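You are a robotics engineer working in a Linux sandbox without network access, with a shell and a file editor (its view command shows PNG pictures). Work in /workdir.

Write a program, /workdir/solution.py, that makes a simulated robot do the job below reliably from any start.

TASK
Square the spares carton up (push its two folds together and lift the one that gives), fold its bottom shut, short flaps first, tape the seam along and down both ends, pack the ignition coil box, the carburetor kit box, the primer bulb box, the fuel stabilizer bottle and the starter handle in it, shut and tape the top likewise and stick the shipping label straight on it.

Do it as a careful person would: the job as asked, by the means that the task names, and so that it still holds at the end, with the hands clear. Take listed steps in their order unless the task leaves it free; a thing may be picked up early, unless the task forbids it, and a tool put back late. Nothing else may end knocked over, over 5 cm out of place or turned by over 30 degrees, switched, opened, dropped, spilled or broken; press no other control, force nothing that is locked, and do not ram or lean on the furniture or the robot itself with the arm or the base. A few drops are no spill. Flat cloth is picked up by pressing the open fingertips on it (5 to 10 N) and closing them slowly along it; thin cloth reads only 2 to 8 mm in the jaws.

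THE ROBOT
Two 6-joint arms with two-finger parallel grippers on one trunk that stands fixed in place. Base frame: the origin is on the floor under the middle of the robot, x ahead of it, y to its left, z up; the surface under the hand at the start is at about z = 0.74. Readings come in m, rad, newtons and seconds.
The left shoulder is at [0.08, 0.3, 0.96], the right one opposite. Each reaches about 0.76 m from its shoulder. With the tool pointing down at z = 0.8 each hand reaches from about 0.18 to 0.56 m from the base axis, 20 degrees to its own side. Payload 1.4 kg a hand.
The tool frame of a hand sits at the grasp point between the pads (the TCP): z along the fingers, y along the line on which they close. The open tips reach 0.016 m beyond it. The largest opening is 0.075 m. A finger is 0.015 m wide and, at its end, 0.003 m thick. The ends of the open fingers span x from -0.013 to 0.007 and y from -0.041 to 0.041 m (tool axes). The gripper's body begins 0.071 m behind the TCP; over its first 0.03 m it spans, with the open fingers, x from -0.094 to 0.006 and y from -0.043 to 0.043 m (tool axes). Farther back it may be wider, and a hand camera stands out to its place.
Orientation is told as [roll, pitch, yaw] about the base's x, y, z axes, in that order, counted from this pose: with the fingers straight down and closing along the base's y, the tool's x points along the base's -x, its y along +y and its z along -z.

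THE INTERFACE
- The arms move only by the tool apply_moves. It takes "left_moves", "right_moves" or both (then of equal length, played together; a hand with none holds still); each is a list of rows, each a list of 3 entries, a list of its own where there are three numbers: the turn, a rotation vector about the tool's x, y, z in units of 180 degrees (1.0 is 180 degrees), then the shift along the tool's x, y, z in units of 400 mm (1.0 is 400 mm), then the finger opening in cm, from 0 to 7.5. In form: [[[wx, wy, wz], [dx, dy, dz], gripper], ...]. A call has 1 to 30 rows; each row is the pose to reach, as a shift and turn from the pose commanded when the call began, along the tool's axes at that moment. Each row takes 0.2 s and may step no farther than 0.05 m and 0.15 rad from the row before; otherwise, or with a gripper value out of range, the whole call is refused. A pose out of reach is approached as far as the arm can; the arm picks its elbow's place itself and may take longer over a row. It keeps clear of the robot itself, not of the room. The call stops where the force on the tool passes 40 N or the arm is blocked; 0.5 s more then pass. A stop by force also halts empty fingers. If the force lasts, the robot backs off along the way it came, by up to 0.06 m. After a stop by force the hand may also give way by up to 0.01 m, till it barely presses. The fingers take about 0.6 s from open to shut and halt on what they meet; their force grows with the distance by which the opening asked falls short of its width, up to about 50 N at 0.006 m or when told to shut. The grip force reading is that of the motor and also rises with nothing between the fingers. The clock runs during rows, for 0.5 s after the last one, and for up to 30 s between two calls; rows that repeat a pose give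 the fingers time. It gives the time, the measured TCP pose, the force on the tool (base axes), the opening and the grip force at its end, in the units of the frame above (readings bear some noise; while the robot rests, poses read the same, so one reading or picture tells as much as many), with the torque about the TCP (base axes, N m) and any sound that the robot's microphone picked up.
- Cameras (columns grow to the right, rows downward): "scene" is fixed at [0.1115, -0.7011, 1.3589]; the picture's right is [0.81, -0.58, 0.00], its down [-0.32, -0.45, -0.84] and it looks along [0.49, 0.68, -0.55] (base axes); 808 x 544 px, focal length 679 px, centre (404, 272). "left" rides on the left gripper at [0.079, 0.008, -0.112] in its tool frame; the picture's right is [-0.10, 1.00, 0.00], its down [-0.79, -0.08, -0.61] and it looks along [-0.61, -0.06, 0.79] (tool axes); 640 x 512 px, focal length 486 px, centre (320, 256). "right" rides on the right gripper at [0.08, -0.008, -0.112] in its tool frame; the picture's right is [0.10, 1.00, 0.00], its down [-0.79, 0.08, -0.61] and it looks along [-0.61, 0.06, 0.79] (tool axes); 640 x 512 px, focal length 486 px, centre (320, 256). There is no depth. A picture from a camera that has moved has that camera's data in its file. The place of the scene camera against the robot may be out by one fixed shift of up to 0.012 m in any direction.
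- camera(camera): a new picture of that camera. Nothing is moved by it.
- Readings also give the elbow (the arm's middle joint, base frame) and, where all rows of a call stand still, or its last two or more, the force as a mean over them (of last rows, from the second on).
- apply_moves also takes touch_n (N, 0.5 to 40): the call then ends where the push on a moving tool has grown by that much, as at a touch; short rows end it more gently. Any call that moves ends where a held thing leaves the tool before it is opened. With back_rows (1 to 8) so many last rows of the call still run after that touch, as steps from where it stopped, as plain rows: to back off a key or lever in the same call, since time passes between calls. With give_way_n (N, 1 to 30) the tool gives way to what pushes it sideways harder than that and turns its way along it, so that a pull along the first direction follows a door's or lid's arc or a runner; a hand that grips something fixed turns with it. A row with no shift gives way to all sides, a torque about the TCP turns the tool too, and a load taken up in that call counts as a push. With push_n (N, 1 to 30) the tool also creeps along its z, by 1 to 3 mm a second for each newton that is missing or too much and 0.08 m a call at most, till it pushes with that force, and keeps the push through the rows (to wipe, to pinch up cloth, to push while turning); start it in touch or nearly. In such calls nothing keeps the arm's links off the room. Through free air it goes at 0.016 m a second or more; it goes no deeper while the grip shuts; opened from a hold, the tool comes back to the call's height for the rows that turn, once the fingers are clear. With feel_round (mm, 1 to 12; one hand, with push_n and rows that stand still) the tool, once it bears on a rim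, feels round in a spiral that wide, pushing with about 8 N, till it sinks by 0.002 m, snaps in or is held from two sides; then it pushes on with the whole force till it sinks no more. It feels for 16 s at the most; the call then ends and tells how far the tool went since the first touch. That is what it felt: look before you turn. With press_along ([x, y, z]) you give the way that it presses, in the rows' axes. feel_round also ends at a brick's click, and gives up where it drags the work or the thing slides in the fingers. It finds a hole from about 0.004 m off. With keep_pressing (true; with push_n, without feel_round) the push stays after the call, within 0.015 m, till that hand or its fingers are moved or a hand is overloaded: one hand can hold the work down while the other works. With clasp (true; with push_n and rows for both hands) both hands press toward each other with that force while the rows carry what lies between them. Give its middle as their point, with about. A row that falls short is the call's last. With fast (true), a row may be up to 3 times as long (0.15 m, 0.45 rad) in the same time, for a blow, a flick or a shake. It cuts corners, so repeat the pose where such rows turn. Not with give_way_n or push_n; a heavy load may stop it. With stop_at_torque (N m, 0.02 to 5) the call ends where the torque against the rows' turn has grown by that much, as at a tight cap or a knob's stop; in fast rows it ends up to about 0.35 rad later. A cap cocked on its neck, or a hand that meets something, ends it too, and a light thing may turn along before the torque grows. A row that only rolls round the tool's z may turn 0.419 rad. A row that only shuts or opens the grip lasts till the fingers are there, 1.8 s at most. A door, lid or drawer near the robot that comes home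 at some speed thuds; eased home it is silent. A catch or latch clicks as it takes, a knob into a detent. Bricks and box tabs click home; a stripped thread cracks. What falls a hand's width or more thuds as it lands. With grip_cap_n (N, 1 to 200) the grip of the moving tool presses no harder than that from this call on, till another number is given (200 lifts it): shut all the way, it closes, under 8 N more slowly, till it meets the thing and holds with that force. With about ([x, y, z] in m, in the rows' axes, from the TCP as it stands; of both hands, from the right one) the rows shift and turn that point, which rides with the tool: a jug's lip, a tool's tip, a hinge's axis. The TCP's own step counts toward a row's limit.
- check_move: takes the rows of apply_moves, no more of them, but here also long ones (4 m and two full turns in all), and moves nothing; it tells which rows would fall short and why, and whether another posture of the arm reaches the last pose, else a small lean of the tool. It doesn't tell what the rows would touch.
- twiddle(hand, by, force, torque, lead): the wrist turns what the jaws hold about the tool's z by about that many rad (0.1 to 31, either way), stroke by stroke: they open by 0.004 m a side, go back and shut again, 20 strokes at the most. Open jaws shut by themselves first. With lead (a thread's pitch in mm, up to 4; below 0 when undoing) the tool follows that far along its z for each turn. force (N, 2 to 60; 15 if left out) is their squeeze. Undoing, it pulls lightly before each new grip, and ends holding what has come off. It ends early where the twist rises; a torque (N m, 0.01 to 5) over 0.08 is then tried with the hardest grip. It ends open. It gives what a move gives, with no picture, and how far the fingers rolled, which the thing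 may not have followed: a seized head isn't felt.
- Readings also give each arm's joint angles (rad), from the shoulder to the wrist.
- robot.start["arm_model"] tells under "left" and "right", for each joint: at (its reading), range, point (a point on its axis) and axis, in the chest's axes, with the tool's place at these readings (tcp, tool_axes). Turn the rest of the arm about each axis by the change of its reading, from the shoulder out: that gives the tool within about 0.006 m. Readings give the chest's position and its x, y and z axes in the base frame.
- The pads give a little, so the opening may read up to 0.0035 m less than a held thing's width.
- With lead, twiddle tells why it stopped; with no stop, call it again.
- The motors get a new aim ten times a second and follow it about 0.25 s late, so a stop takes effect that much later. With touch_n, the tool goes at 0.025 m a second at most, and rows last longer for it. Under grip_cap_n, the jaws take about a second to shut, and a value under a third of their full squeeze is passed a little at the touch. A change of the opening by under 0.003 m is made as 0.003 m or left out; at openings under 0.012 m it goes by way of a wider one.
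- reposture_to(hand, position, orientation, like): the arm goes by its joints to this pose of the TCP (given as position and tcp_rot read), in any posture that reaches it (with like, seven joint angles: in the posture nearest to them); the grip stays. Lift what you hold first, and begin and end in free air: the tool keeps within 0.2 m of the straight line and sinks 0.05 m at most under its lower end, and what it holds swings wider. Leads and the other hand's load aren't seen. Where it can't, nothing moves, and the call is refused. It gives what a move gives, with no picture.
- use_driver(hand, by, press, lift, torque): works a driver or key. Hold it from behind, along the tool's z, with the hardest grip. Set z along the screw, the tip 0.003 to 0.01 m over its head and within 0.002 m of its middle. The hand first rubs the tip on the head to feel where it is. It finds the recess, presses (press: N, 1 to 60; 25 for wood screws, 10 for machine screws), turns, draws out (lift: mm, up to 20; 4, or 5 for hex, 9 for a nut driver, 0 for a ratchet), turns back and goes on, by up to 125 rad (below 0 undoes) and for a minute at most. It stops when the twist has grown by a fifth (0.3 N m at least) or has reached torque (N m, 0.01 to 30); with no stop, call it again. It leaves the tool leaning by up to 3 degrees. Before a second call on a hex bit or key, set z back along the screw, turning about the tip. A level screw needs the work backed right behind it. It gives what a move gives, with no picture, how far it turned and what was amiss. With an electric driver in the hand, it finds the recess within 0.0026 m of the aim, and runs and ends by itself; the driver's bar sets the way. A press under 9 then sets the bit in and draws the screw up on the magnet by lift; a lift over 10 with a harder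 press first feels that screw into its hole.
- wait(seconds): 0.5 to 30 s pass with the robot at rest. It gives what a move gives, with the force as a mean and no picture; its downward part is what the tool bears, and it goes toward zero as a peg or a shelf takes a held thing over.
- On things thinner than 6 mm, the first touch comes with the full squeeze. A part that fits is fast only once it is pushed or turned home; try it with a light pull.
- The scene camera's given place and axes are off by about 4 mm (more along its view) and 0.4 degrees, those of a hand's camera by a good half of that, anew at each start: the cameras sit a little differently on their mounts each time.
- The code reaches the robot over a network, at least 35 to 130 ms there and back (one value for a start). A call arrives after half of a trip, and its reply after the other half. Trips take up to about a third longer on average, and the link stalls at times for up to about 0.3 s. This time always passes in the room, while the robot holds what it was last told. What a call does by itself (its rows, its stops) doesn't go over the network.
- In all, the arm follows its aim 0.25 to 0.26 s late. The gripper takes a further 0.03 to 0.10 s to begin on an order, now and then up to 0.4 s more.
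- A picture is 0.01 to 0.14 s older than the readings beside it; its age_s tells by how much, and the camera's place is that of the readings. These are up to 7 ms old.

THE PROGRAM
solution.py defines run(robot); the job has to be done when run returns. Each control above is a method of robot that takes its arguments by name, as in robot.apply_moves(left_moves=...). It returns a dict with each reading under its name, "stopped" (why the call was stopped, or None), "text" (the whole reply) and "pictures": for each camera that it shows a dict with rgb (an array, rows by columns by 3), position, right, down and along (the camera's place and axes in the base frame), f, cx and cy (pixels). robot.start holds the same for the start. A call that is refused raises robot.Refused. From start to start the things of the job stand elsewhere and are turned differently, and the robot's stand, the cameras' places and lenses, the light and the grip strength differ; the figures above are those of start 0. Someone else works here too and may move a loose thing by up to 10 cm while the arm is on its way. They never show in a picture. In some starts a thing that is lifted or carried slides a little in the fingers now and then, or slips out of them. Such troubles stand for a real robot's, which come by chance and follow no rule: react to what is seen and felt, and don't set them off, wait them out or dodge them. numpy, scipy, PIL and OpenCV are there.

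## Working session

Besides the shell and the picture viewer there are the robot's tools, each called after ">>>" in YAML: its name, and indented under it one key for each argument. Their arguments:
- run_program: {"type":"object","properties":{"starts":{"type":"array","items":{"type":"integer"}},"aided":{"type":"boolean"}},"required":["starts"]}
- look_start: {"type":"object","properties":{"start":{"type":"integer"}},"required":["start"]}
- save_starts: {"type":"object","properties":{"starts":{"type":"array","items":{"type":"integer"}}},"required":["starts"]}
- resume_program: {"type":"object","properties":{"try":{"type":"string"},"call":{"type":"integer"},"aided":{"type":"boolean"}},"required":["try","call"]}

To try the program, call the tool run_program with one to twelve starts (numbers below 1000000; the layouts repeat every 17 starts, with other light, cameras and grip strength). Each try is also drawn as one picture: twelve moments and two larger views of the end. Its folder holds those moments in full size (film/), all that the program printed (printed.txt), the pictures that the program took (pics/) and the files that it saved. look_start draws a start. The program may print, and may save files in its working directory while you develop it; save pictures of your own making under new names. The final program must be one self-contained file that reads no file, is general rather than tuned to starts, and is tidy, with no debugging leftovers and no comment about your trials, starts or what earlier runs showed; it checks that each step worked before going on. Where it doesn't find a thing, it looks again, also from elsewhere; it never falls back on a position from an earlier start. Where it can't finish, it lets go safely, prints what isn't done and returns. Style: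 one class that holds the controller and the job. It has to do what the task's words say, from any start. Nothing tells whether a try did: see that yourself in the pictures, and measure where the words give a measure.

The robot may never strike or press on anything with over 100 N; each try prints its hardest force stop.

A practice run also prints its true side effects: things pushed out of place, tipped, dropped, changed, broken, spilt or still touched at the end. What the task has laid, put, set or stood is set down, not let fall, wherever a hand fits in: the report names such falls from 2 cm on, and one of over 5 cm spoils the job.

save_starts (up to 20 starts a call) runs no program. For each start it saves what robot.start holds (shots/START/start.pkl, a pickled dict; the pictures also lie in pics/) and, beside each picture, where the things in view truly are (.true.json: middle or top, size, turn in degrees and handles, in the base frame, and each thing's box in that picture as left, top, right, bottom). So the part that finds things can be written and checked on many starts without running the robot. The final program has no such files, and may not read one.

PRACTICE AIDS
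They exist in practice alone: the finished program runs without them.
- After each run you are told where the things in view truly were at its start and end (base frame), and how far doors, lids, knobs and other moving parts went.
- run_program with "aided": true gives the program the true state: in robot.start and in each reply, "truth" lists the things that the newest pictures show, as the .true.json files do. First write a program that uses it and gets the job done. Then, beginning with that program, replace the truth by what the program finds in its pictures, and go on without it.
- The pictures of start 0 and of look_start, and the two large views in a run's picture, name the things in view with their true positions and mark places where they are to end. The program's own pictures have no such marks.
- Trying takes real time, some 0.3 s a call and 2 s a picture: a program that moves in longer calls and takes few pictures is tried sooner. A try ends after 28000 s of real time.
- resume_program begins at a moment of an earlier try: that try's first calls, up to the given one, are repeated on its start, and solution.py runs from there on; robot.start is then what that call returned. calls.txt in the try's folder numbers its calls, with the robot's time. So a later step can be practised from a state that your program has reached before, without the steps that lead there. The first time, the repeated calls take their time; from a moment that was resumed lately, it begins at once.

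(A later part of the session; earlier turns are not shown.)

View /workdir/runs/072_start5/film.png

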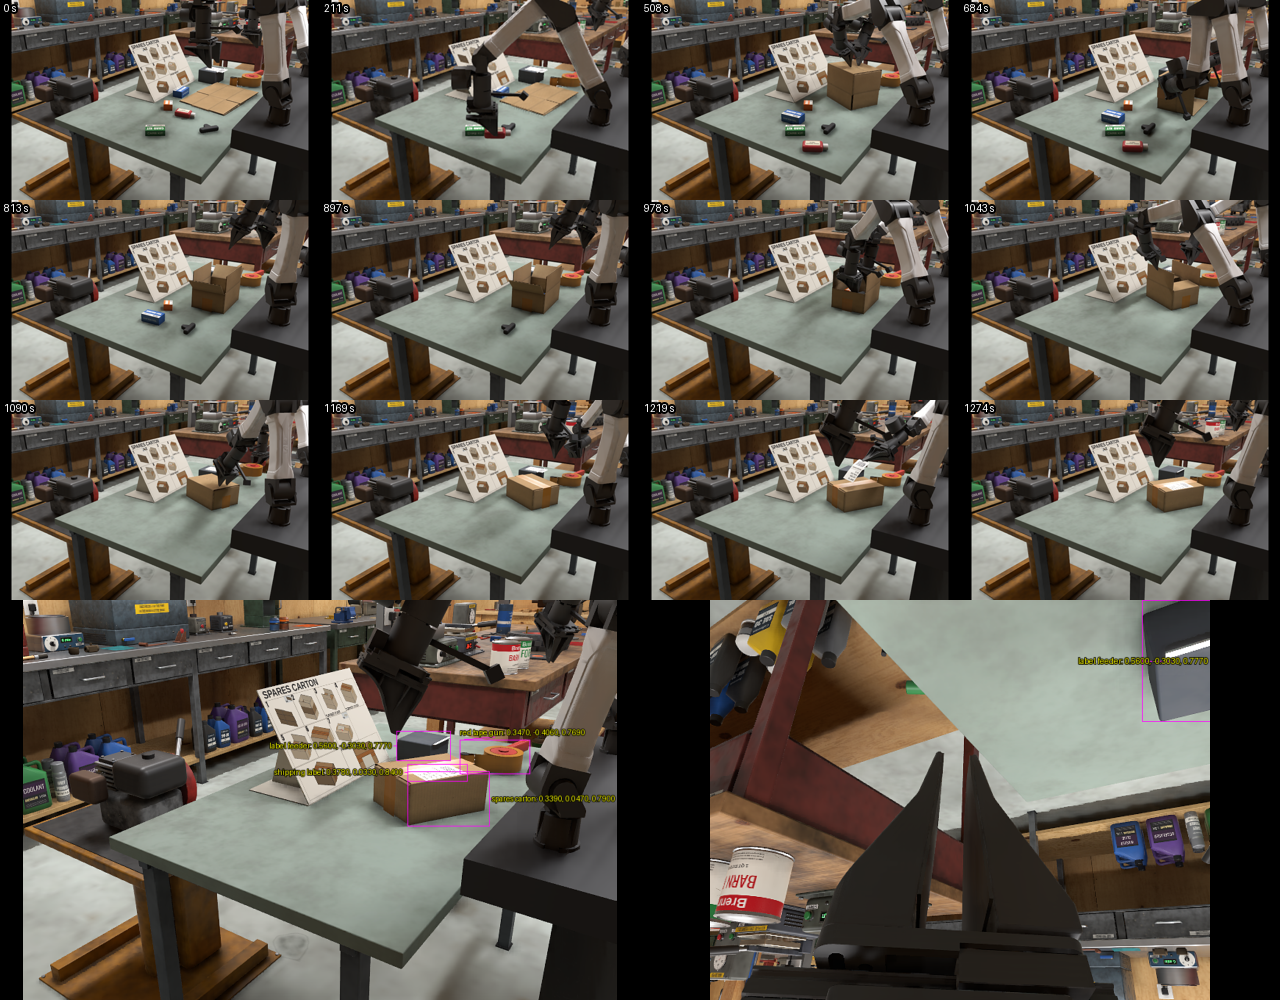

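```bash
cd /workdir; wc -l src/*.py; ls
```

```text
   212 src/a_geo.py
   195 src/b_things.py
   231 src/c_see.py
   354 src/d_move.py
   262 src/e_look.py
   211 src/f_arrange.py
    89 src/f_square.py
   221 src/g_job.py
    91 src/h_tape.py
   109 src/i_pack.py
    52 src/j_run.py
   111 src/z_dev.py
  2138 total
__pycache__
b.sh
b2.sh
dat.py
e1.py
e10.py
e11.py
e12.py
e12b.py
e13.py
e14.py
e14b.py
e15.py
e16.py
e17.py
e18.py
e19.py
e2.py
e20.py
e21.py
e22.py
e23.py
e24.py
e25.py
e26.py
e27.py
e28.py
e29.py
e3.py
e30.py
e31.py
e32.py
e4.py
e5.py
e6.py
e7.py
e8.py
e9.py
f12.py
fake.py
fk.py
geo.py
kin.py
la.sh
lay.py
lg.sh
lib.py
m.sh
mont.py
p1.py
p10.py
p11.py
p12.py
p13.py
p14.py
p15.py
p16.py
p16.sh
p17.py
p18.py
p2.py
p3.py
p4.py
p5.py
p6.py
p7.py
p8.py
p9.py
pics
plot.py
runs
shots
solution.py
src
start0
sub.py
t1.py
t2.py
t3.py
t3b.py
t4.py
t5.py
t6.py
tmp
v
vis.py
```

```bash
cd /workdir; cat src/a_geo.py src/b_things.py
```

```text
"""Squares a flat carton up, shuts and tapes its bottom, packs it, shuts and tapes its top and labels it."""
import re
from functools import cache
from itertools import product
from types import SimpleNamespace

import cv2
import numpy as np
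from scipy.optimize import least_squares
from scipy.spatial.transform import Rotation

HANDS = ("left", "right")
SIDE = {"left": 1, "right": -1}
OTHER = {"left": "right", "right": "left"}
X, Y, UP = np.eye(3)
ZERO = np.zeros(3)
DOWN = np.diag([-1.0, 1.0, -1.0])
CUBE = np.array(list(product((-1, 0, 1), repeat=3)))
TABLE = 0.74

# The arms: which of the seven readings are real joints, how stiff they are (N m / rad), the lag that
# their friction leaves (rad) and how far they give beyond what their motors read (rad / N m).
JOINTS = [0, 1, 3, 4, 5, 6]
STIFFNESS = np.array([80.0, 80.0, 80.0, 10.0, 10.0, 10.0])
FRICTION = np.array([0.007, 0.007, 0.010, 0.009, 0.007, 0.009])
FLEX = np.radians([0.09, 0.09, 0.12, 0.3, 0.3, 0.3])
TIP = np.array([-0.003, 0.0, 0.016])
COLUMN, ARM_BALLS = np.array([0.06, 0.3, 0.0]), 11


# ---------------------------------------------------------------- geometry

def vec(*values):
    return np.array(values, float)


def norm(v):
    return np.linalg.norm(v, axis=-1)


def unit(v):
    return v / (norm(v)[..., None] + 1e-12)


def sin(degrees):
    return np.sin(np.radians(degrees))


def cos(degrees):
    return np.cos(np.radians(degrees))


def wrap(degrees, period=360):
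    return (degrees + period / 2) % period - period / 2


def heading(v):
    return np.degrees(np.arctan2(v[1], v[0]))


def level(degrees):
    """The level unit vector with this heading."""
    return vec(cos(degrees), sin(degrees), 0)


def turn(rotvec):
    return Rotation.from_rotvec(rotvec).as_matrix()


def about(axis, degrees):
    return turn(np.multiply.outer(np.radians(degrees), axis))


def rotvec_of(R):
    return Rotation.from_matrix(R).as_rotvec()


def frame(z, x):
    """The axes with z as given and x as near to the given as can be."""
    z = unit(z)
    x = unit(x - z * (x @ z))
    return np.stack([x, np.cross(z, x), z], 1)


def box_distance(points, boxes):
    """Signed distances of points (..., 3) from boxes (centre, axes, half sizes): (..., boxes)."""
    centre, axes, half = (np.array(part) for part in zip(*boxes))
    local = points @ axes.transpose(1, 0, 2).reshape(3, -1) - np.einsum("bi,bij->bj", centre, axes).ravel()
    out = np.abs(local.reshape(*points.shape[:-1], -1, 3)) - half
    beyond = np.maximum(out, 0)
    return np.sqrt(np.einsum("...i,...i", beyond, beyond)) + np.minimum(out.max(-1), 0)


def moved(boxes, origin, axes):
    return [(origin + axes @ c, axes @ R, half) for c, R, half in boxes]


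# ---------------------------------------------------------------- arms

def make_arm(model, chest, chest_axes):
    """An arm's geometry in the base frame, with its errors: joint offsets (6), base shift (3), camera mount (6)."""
    axis = unit(np.array(model["axis"])[JOINTS] @ chest_axes)
    return SimpleNamespace(
        at=np.array(model["at"])[JOINTS], range=np.array(model["range"])[JOINTS],
        point=np.array(model["point"])[JOINTS] @ chest_axes + chest, axis=axis,
        skew=np.array([np.cross(np.eye(3), a) for a in axis]),
        tcp=np.array(model["tcp"]) @ chest_axes + chest,
        tool=Rotation.from_matrix((np.array(model["tool_axes"]) @ chest_axes).T).as_matrix(), error=np.zeros(15))


def forward(arm, q):
    """For joint angles (n, 6): the tool's places and axes, and a point on each joint's axis and its direction."""
    d = np.atleast_2d(q) - arm.at
    R, t = np.broadcast_to(np.eye(3), (len(d), 3, 3)), np.zeros((len(d), 3))
    points, axes = [], []
    for i, K in enumerate(arm.skew):
        points.append(R @ arm.point[i] + t)
        axes.append(R @ arm.axis[i])
        R = R @ (np.eye(3) + np.sin(d[:, i, None, None]) * K + (1 - np.cos(d[:, i, None, None])) * (K @ K))
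        t = points[-1] - R @ arm.point[i]
    return R @ arm.tcp + t, R @ arm.tool, np.stack(points, 1), np.stack(axes, 1)


def inverse(arm, p, R):
    """Joint angles for tool poses (n, 3), (n, 3, 3) in closed form, and how far inside their ranges they lie."""
    p, R = np.atleast_2d(p), R.reshape(-1, 3, 3)
    across, z0 = arm.axis[1], arm.tool[:, 2]
    out0 = np.cross(across, UP)

    def planar(v):
        return v @ out0 + 1j * v[2]

    wrist0 = arm.point[5] + arm.axis[5] * ((arm.point[4] - arm.point[5]) @ arm.axis[5])
    upper, fore = planar(arm.point[2] - arm.point[1]), planar(arm.point[3] - arm.point[2])
    wrist = p + R @ (arm.tool.T @ (wrist0 - arm.tcp)) - arm.point[0]
    swing = np.arctan2(wrist[:, 1], wrist[:, 0])
    out = np.stack([np.cos(swing), np.sin(swing), 0 * swing], 1)
    z = R[:, :, 2]
    pitch = -np.angle(((z * out).sum(1) + 1j * z[:, 2]) / planar(z0))
    span = ((wrist * out).sum(1) + 1j * wrist[:, 2] - planar(wrist0 - arm.point[3]) * np.exp(-1j * pitch)
            - planar(arm.point[1] - arm.point[0]))
    stretch = (abs(span) ** 2 - abs(upper) ** 2 - abs(fore) ** 2) / (2 * abs(upper) * abs(fore))
    elbow = np.arccos(np.clip(stretch, -1, 1)) + np.angle(fore / upper)
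    shoulder = -np.angle(span / (upper + fore * np.exp(-1j * elbow)))
    yaw = np.arcsin(np.clip((z * np.cross(UP, out)).sum(1), -1, 1)) - np.arcsin(z0 @ across)
    link = planar(arm.axis[4]) * np.exp(-1j * pitch)
    link = out * link.real[:, None] + UP * link.imag[:, None]
    roll = np.angle((arm.axis[4] @ (arm.tool[:, 0] + 1j * arm.tool[:, 1])) / (link * (R[:, :, 0] + 1j * R[:, :, 1])).sum(1))
    q = arm.at + np.stack([
        np.sign(arm.axis[0, 2]) * (swing - np.arctan2(out0[1], out0[0])), shoulder, elbow, pitch - shoulder - elbow,
        yaw * np.sign(np.cross(arm.axis[4], z0) @ across), roll * np.sign(arm.axis[5] @ z0)], 1)
    middle = arm.range.mean(1)
    q = (q - middle + np.pi) % (2 * np.pi) - np.pi + middle
    margin = np.minimum(q - arm.range[:, 0], arm.range[:, 1] - q).min(1)
    return q, np.min([margin, 3 * (0.99 - stretch), 3 * (norm(wrist[:, :2]) - 0.06)], 0)


def joint_torques(points, axes, at, force):
    """The torques about the joints of a force (n, 3) that acts at (n, 3)."""
    return (np.cross(axes, at[:, None] - points) * np.reshape(force, (-1, 1, 3))).sum(2)


def own_weight(arm, q):
    """The torques of the arm's own weight about its joints."""
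    p, R, P, A = forward(arm, q)
    lumps = np.stack([(P[:, 1] + P[:, 2]) / 2, P[:, 2], (P[:, 2] + P[:, 3]) / 2, P[:, 3], P[:, 4], P[:, 5],
                      p + R @ vec(-0.04, 0, -0.08)], 1)
    mass = (vec(2, 2, 3, 3, 4, 5, 6) > np.arange(6)[:, None]) * vec(1, 0.4, 0.6, 0.4, 0.4, 0.4, 0.7)
    lever = mass @ lumps - mass.sum(1)[:, None] * P
    return -9.81 * (A[..., 0] * lever[..., 1] - A[..., 1] * lever[..., 0])


def hand_balls(side, opening):
    """Balls (x, y, z, radius) in the tool's axes that fill the hand; the first four are the fingertips."""
    gap = opening / 200
    balls = [(x, s * (gap + 0.0015), 0.0135, 0.0025) for s in (-1, 1) for x in (-0.006, 0.0)]
    for z, back, radius in ((0.003, -0.011, 0.003), (-0.008, -0.016, 0.004), (-0.02, -0.03, 0.006),
                            (-0.034, -0.05, 0.008), (-0.048, -0.068, 0.01), (-0.062, -0.086, 0.011)):
        for x in np.linspace(back + radius, 0.006 - radius, int((0.006 - back) / (2.6 * radius)) + 1):
            balls += [(x, s * (gap + radius), z, radius) for s in (-1, 1)]
    balls += [(x, y, -0.086, 0.017) for x in (-0.079, -0.044, -0.009) for y in (-0.029, 0, 0.029)]
    balls += [(-0.044, 0, -0.115, 0.034), (-0.044, 0, -0.15, 0.034)]
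    balls += [(0.01, side * 0.004, -0.125, 0.012), (0.035, side * 0.006, -0.125, 0.009),
              (0.058, side * 0.007, -0.124, 0.009), (0.087, side * 0.008, -0.123, 0.021)]
    return np.array(balls)


def arm_balls(arm, q, carried):
    """Centres (n, m, 3) and radii (m) of the balls that fill the hand with what it carries, and the arm."""
    p, R, P, A = forward(arm, q)
    upper, fore = P[:, 2] - P[:, 1], P[:, 3] - P[:, 2]
    crank = 0.06 * unit(np.cross(fore, A[:, 1]))
    wrist = p + R @ vec(-0.044, 0, -0.167)
    links = [P[:, 1] + f * upper for f in (0.3, 0.55, 0.8, 1.0)]
    links += [P[:, 2] + f * fore + (1 - f) * crank for f in (0.2, 0.4, 0.6, 0.8, 1.0)]
    links += [(P[:, 3] + wrist) / 2, wrist + 0.055 * unit(P[:, 4] - wrist)]
    centres = np.concatenate([p[:, None] + carried[:, :3] @ R.transpose(0, 2, 1), np.stack(links, 1)], 1)
    return centres + arm.error[6:9], np.r_[carried[:, 3], 0.04, 0.04, 0.04, 0.048, 0.048, np.full(6, 0.038)]


def tool_turns(step=10, rolls=24):
    """Tool orientations spread evenly over all that point down or about level."""
    count = int(41253 / step ** 2)
    height = 1 - 2 * (np.arange(count) + 0.5) / count
    aims = [frame(level(137.508 * i) * np.sqrt(1 - h * h) + h * UP, X + 0.01 * Y) for i, h in enumerate(height) if h < 0.1]
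    return (np.array(aims)[:, None] @ turn(np.outer(np.arange(rolls) * 2 * np.pi / rolls, UP))).reshape(-1, 3, 3)


def touching(point, normal, R):
    """The TCP's place at which the shut fingertips, turned as R (..., 3, 3), touch a face at this point."""
    reach = 0.004 * np.abs(normal @ R[..., 0].T) + 0.003 * np.abs(normal @ R[..., 1].T)
    return point - R @ TIP + np.multiply.outer(reach, normal)


# ---------------------------------------------------------------- the things of the job

LENGTH, WIDTH, HEIGHT, CARD, FLAP = 0.21, 0.15, 0.096, 0.0035, 0.075
BOTTOM, TOP = 0, 1
LONG, SHORT = (0, 2), (1, 3)
CREASE = (0.3, 0.23)
FURNITURE = [(vec(0.5, 0, TABLE - 0.05), np.eye(3), vec(0.6, 0.9, 0.05)),
             (vec(0.05, 0, 0.8), np.eye(3), vec(0.125, 0.445, 0.065)),
             (vec(0, 0, 1.3), np.eye(3), vec(0.05, 0.05, 0.5))]

# The tape gun as it lies on its side: x from the handle to the roller, z up from the table.
ROLLER, ROLLER_RADIUS = vec(0.1425, -0.048, 0.031), 0.012
ROLL, HANDLE = vec(0.039, 0.008, 0.031), vec(-0.0875, -0.0185, 0.0285)
GUN_BOXES = [(HANDLE, np.eye(3), vec(0.066, 0.011, 0.017)), (ROLL, np.eye(3), vec(0.05, 0.05, 0.027)),
             (vec(0.115, -0.027, 0.028), about(UP, -40), vec(0.047, 0.017, 0.028))]
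GUN_BALLS = np.array([(*(HANDLE + x * X), 0.018) for x in (-0.05, -0.02, 0.01, 0.04)]
                     + [(*(ROLL + 0.036 * level(a) + z * UP), 0.018) for a in range(0, 360, 45) for z in (-0.012, 0.012)]
                     + [(*(ROLLER + vec(x, y, z)), 0.012) for x, y in ((0, 0), (-0.022, 0.016), (-0.045, 0.025))
                        for z in (-0.018, 0, 0.014)])
GUN_GRASP = vec(-0.04, -0.0185, 0.023), np.diag([1.0, -1.0, -1.0])

# How far the tape goes down the ends, and how the gun's nose leads (degrees) along the run from the seam's middle.
LEGS, LEANS = 0.041, ([-0.14, -0.1, -0.02, 0.1, 0.135], [5, 0, -5, -45, -52])


def make_spare(size, slot, stretch, width):
    size = vec(*size)
    balls = np.c_[CUBE[1::3] * (size - size[2]) / 2 + size[2] / 2 * UP, np.full(9, size[2] / 2 + 0.002)]
    return SimpleNamespace(size=size, slot=vec(*slot), stretch=stretch, width=width, squeeze=15, weight=0.7,
                           middle=size[2] / 2 * UP, balls=balls)


# The spares in the order of packing: the size (the jaws close along y), the place on the carton's floor (along,
# across, up), and the stretch of x and the width at which to grip. What is tall goes to the middle, so that the
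# short flaps can be creased down into the carton.
SPARES = {"carburetor kit box": make_spare((0.075, 0.048, 0.024), (-0.045, -0.032, 0), (-0.024, 0.024), 0.048),
          "fuel stabilizer bottle": make_spare((0.088, 0.044, 0.026), (0.046, -0.032, 0), (-0.026, 0.006), 0.044),
          "ignition coil box": make_spare((0.085, 0.052, 0.036), (0, 0.031, 0), (-0.02, 0.02), 0.052),
          "primer bulb box": make_spare((0.05, 0.04, 0.032), (0, -0.037, 0.026), (-0.008, 0.008), 0.04),
          "starter handle": make_spare((0.044, 0.078, 0.02), (0, 0.027, 0.036), (-0.01, -0.01), 0.026)}
WARES = SPARES | {"tape gun": SimpleNamespace(width=0.023, squeeze=200, weight=4.5, middle=vec(0.022, -0.006, 0.028), balls=GUN_BALLS)}

# The label's feeder has its front toward -y, and the label juts out over it.
LABEL, LABEL_END, PEEL = vec(0.076, 0.114, 0), vec(0, -0.083, 0.075), vec(0, -0.072, 0.054)
PINCH, LABEL_ASIDE = 0.014, 0.028
LABEL_BOX = (LABEL_END + LABEL[1] / 2 * Y, np.eye(3), LABEL / 2 + 0.0002 * UP)
SHAPES = {name: [(spare.size[2] / 2 * UP, np.eye(3), spare.size / 2)] for name, spare in SPARES.items()}
SHAPES["starter handle"] = [(vec(0.012, 0, 0.01), np.eye(3), vec(0.01, 0.039, 0.01)),
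                            (vec(-0.01, 0, 0.01), np.eye(3), vec(0.012, 0.0105, 0.008))]
SHAPES["tape gun"] = GUN_BOXES
SHAPES["label feeder"] = [(0.0375 * UP, np.eye(3), vec(0.06, 0.059, 0.0375)), LABEL_BOX]
SHAPES["leaflet"] = [(vec(0, -0.048, 0.133), about(X, 70), vec(0.21, 0.141, 0.003)),
                     (vec(0, 0.03, 0.09), np.eye(3), vec(0.15, 0.065, 0.09))]
SHAPES["unknown"] = [(vec(0.3, 0, 0.8), np.eye(3), vec(0.8, 0.9, 0.05)), (vec(0.7, 0, 0.8), np.eye(3), vec(0.36, 0.9, 0.2))]


def disc(centre, radius, half_height):
    return [(centre, about(UP, a), vec(radius * cos(11), radius * sin(15), half_height)) for a in range(0, 180, 30)]


# What the things look like: their parts, each with its colours. The first colour tells the thing from the others.
LOOKS = {name: [([(*SHAPES[name][0][:2], SHAPES[name][0][2] - 0.0006)], key + " grey white")]
         for name, key in zip(SPARES, ("green", "red", "blue", "orange card"))}
LOOKS["fuel stabilizer bottle"] = [([(vec(-0.01, 0, 0.013), np.eye(3), vec(0.0335, 0.0215, 0.0105)),
                                     (vec(0.0335, 0, 0.013), np.eye(3), vec(0.0095, 0.0087, 0.008))], "red grey white"),
                                   ([(vec(-0.01, 0, 0.025), np.eye(3), vec(0.0245, 0.0137, 0.001))], "white")]
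LOOKS["starter handle"] = [([(vec(0.012, 0, 0.0115), np.eye(3), vec(0.0085, 0.0365, 0.005))]
                            + [(vec(-0.008, s * 0.005, 0.011), about(UP, s * 17), vec(0.012, 0.005, 0.005)) for s in (-1, 1)], "dark")]
LOOKS["leaflet"] = [(SHAPES["leaflet"][:1], "white card")]
LOOKS["label feeder"] = [([(vec(0, 0.003, 0.0365), np.eye(3), vec(0.0575, 0.053, 0.036)), LABEL_BOX], "dark grey white"),
                         ([LABEL_BOX], "white")]
LOOKS["tape gun"] = [([(HANDLE, np.eye(3), vec(0.065, 0.01, 0.015))], "red"), (disc(ROLL, 0.053, 0.024), "card red orange")]


def make_thing(origin, axes):
    return SimpleNamespace(origin=origin, axes=axes)


def make_carton(origin, axes, skew=90.0, flaps=None):
    """A carton: x along it, z to its top, the front wall at +y. Flaps: bottom and top of front, right, back, left."""
    return SimpleNamespace(origin=origin, axes=axes, skew=skew, flaps=np.zeros((2, 4)) if flaps is None else flaps)


def altered(thing, **changes):
    return SimpleNamespace(**{**vars(thing), **changes})


def shifted(thing, change):
    """The thing, shifted by x, y and turned about the upright by so many degrees."""
    return altered(thing, origin=thing.origin + vec(*change[:2], 0), axes=about(UP, change[2]) @ thing.axes)


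def bent(carton, end, flaps, angle):
    angles = carton.flaps.copy()
    angles[end, list(flaps)] = angle
    return altered(carton, flaps=angles)


def walls(carton):
    """For each wall: its middle, the direction along it, the direction into the carton and half its length."""
    rise = WIDTH * vec(cos(carton.skew), -sin(carton.skew), 0)
    a, b = -LENGTH / 2 * X, LENGTH / 2 * X
    corners = carton.origin + (np.array([a, b, b + rise, a + rise, a]) - rise / 2) @ carton.axes.T
    along = unit(np.diff(corners, axis=0))
    inward = np.cross(along, carton.axes[:, 2])
    return (corners[:-1] + corners[1:]) / 2 - inward * CARD / 2, along, inward, vec(LENGTH, WIDTH, LENGTH, WIDTH) / 2


def flap_frame(carton, end, wall, angle):
    """A flap's hinge, the direction from there to its edge, and its outer face's normal."""
    middle, _, inward, _ = walls(carton)
    out = (2 * end - 1) * carton.axes[:, 2]
    hinge = middle[wall] + out * (HEIGHT / 2 - CARD * (wall % 2))
    return hinge, out * cos(angle) + inward[wall] * sin(angle), out * sin(angle) - inward[wall] * cos(angle)


def panels(carton):
    """The four walls, the four bottom flaps and the four top flaps as boxes."""
    middle, along, inward, half = walls(carton)
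    z, rim = carton.axes[:, 2], HEIGHT / 2 - CARD * (np.arange(4) % 2)
    boxes = [(middle[i], np.stack([along[i], z, inward[i]], 1), vec(half[i], rim[i], CARD / 2)) for i in range(4)]
    for end, i in product((BOTTOM, TOP), range(4)):
        out, c, s = (2 * end - 1) * z, cos(carton.flaps[end, i]), sin(carton.flaps[end, i])
        edge = out * c + inward[i] * s
        boxes.append((middle[i] + out * rim[i] + edge * FLAP / 2, np.stack([along[i], edge, out * s - inward[i] * c], 1),
                      vec(half[i] - 0.003, FLAP / 2, CARD / 2)))
    return boxes


def lowest(boxes):
    return min(c[2] - np.abs(R[2]) @ half for c, R, half in boxes)


def standing(carton, **changes):
    """The carton, changed, at the height at which it rests on the table."""
    carton = altered(carton, **changes)
    return altered(carton, origin=carton.origin + (TABLE - lowest(panels(carton))) * UP)


def flat_carton(x, y, bearing):
    """The carton as it lies flat on its front wall; the fold that gives points along the bearing."""
    return standing(make_carton(vec(x, y, 0), about(UP, bearing) @ about(X, -90), 2.0))


def opened(carton, skew):
    """The carton with its walls at this angle and its front wall where it was."""
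    return altered(carton, skew=skew, origin=carton.origin + walls(carton)[0][0] - walls(altered(carton, skew=skew))[0][0])


def parts_of(name, thing):
    """What a thing looks like where it is: boxes and their colours."""
    if name == "carton":
        return [(panels(thing), "card")]
    return [(moved(boxes, thing.origin, thing.axes), colours) for boxes, colours in LOOKS[name]]


def apart(a, b):
    """How far two poses of a small thing differ."""
    return norm(a.origin - b.origin) + 0.04 * norm(rotvec_of(a.axes.T @ b.axes))


def gripping(thing, grasp):
    """The tool's pose for a grasp, which is its place and axes in the thing's own."""
    return thing.origin + thing.axes @ grasp[0], thing.axes @ grasp[1]


def gun_pose(grasp, roller, travel, lean):
    """The tool pose that puts the roller here, rolling along travel, with the gun's nose leading by lean degrees."""
    axes = frame(np.cross(UP, travel), travel * sin(lean) - UP * cos(lean))
    return gripping(make_thing(roller - axes @ ROLLER, axes), grasp)


def seam(carton, toward=150):
    """The middle of the carton's upper face, and the direction along it."""
    along = level(heading(carton.axes[:, 0]))
    return carton.origin + (HEIGHT + CARD) / 2 * UP, along * np.sign(along @ level(toward))


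def tape_way(carton):
    """The roller's way up one end, along the seam and down the other: runs from the middle, places, normals."""
    top, along = seam(carton)
    half, chamfer, way = LENGTH / 2 + CARD, 0.006, []
    for s in (-1, 1):
        corner, part = top + s * (half - chamfer) * along - chamfer * UP, []
        for a in (0, 30, 60, 90):
            normal = UP * cos(a) + s * along * sin(a)
            part.append((s * (half - chamfer + 0.02 * np.radians(a)), corner + (chamfer + ROLLER_RADIUS) * normal, normal))
        part.append((part[-1][0] + s * (LEGS - chamfer), part[-1][1] - (LEGS - chamfer) * UP, normal))
        way += part[::s]
    runs, places, normals = (np.array(part) for part in zip(*way))
    fine = np.arange(runs[0], runs[-1], 0.001)
    places, normals = (np.stack([np.interp(fine, runs, part) for part in v.T], 1) for v in (places, normals))
    return fine, places, unit(normals)
```

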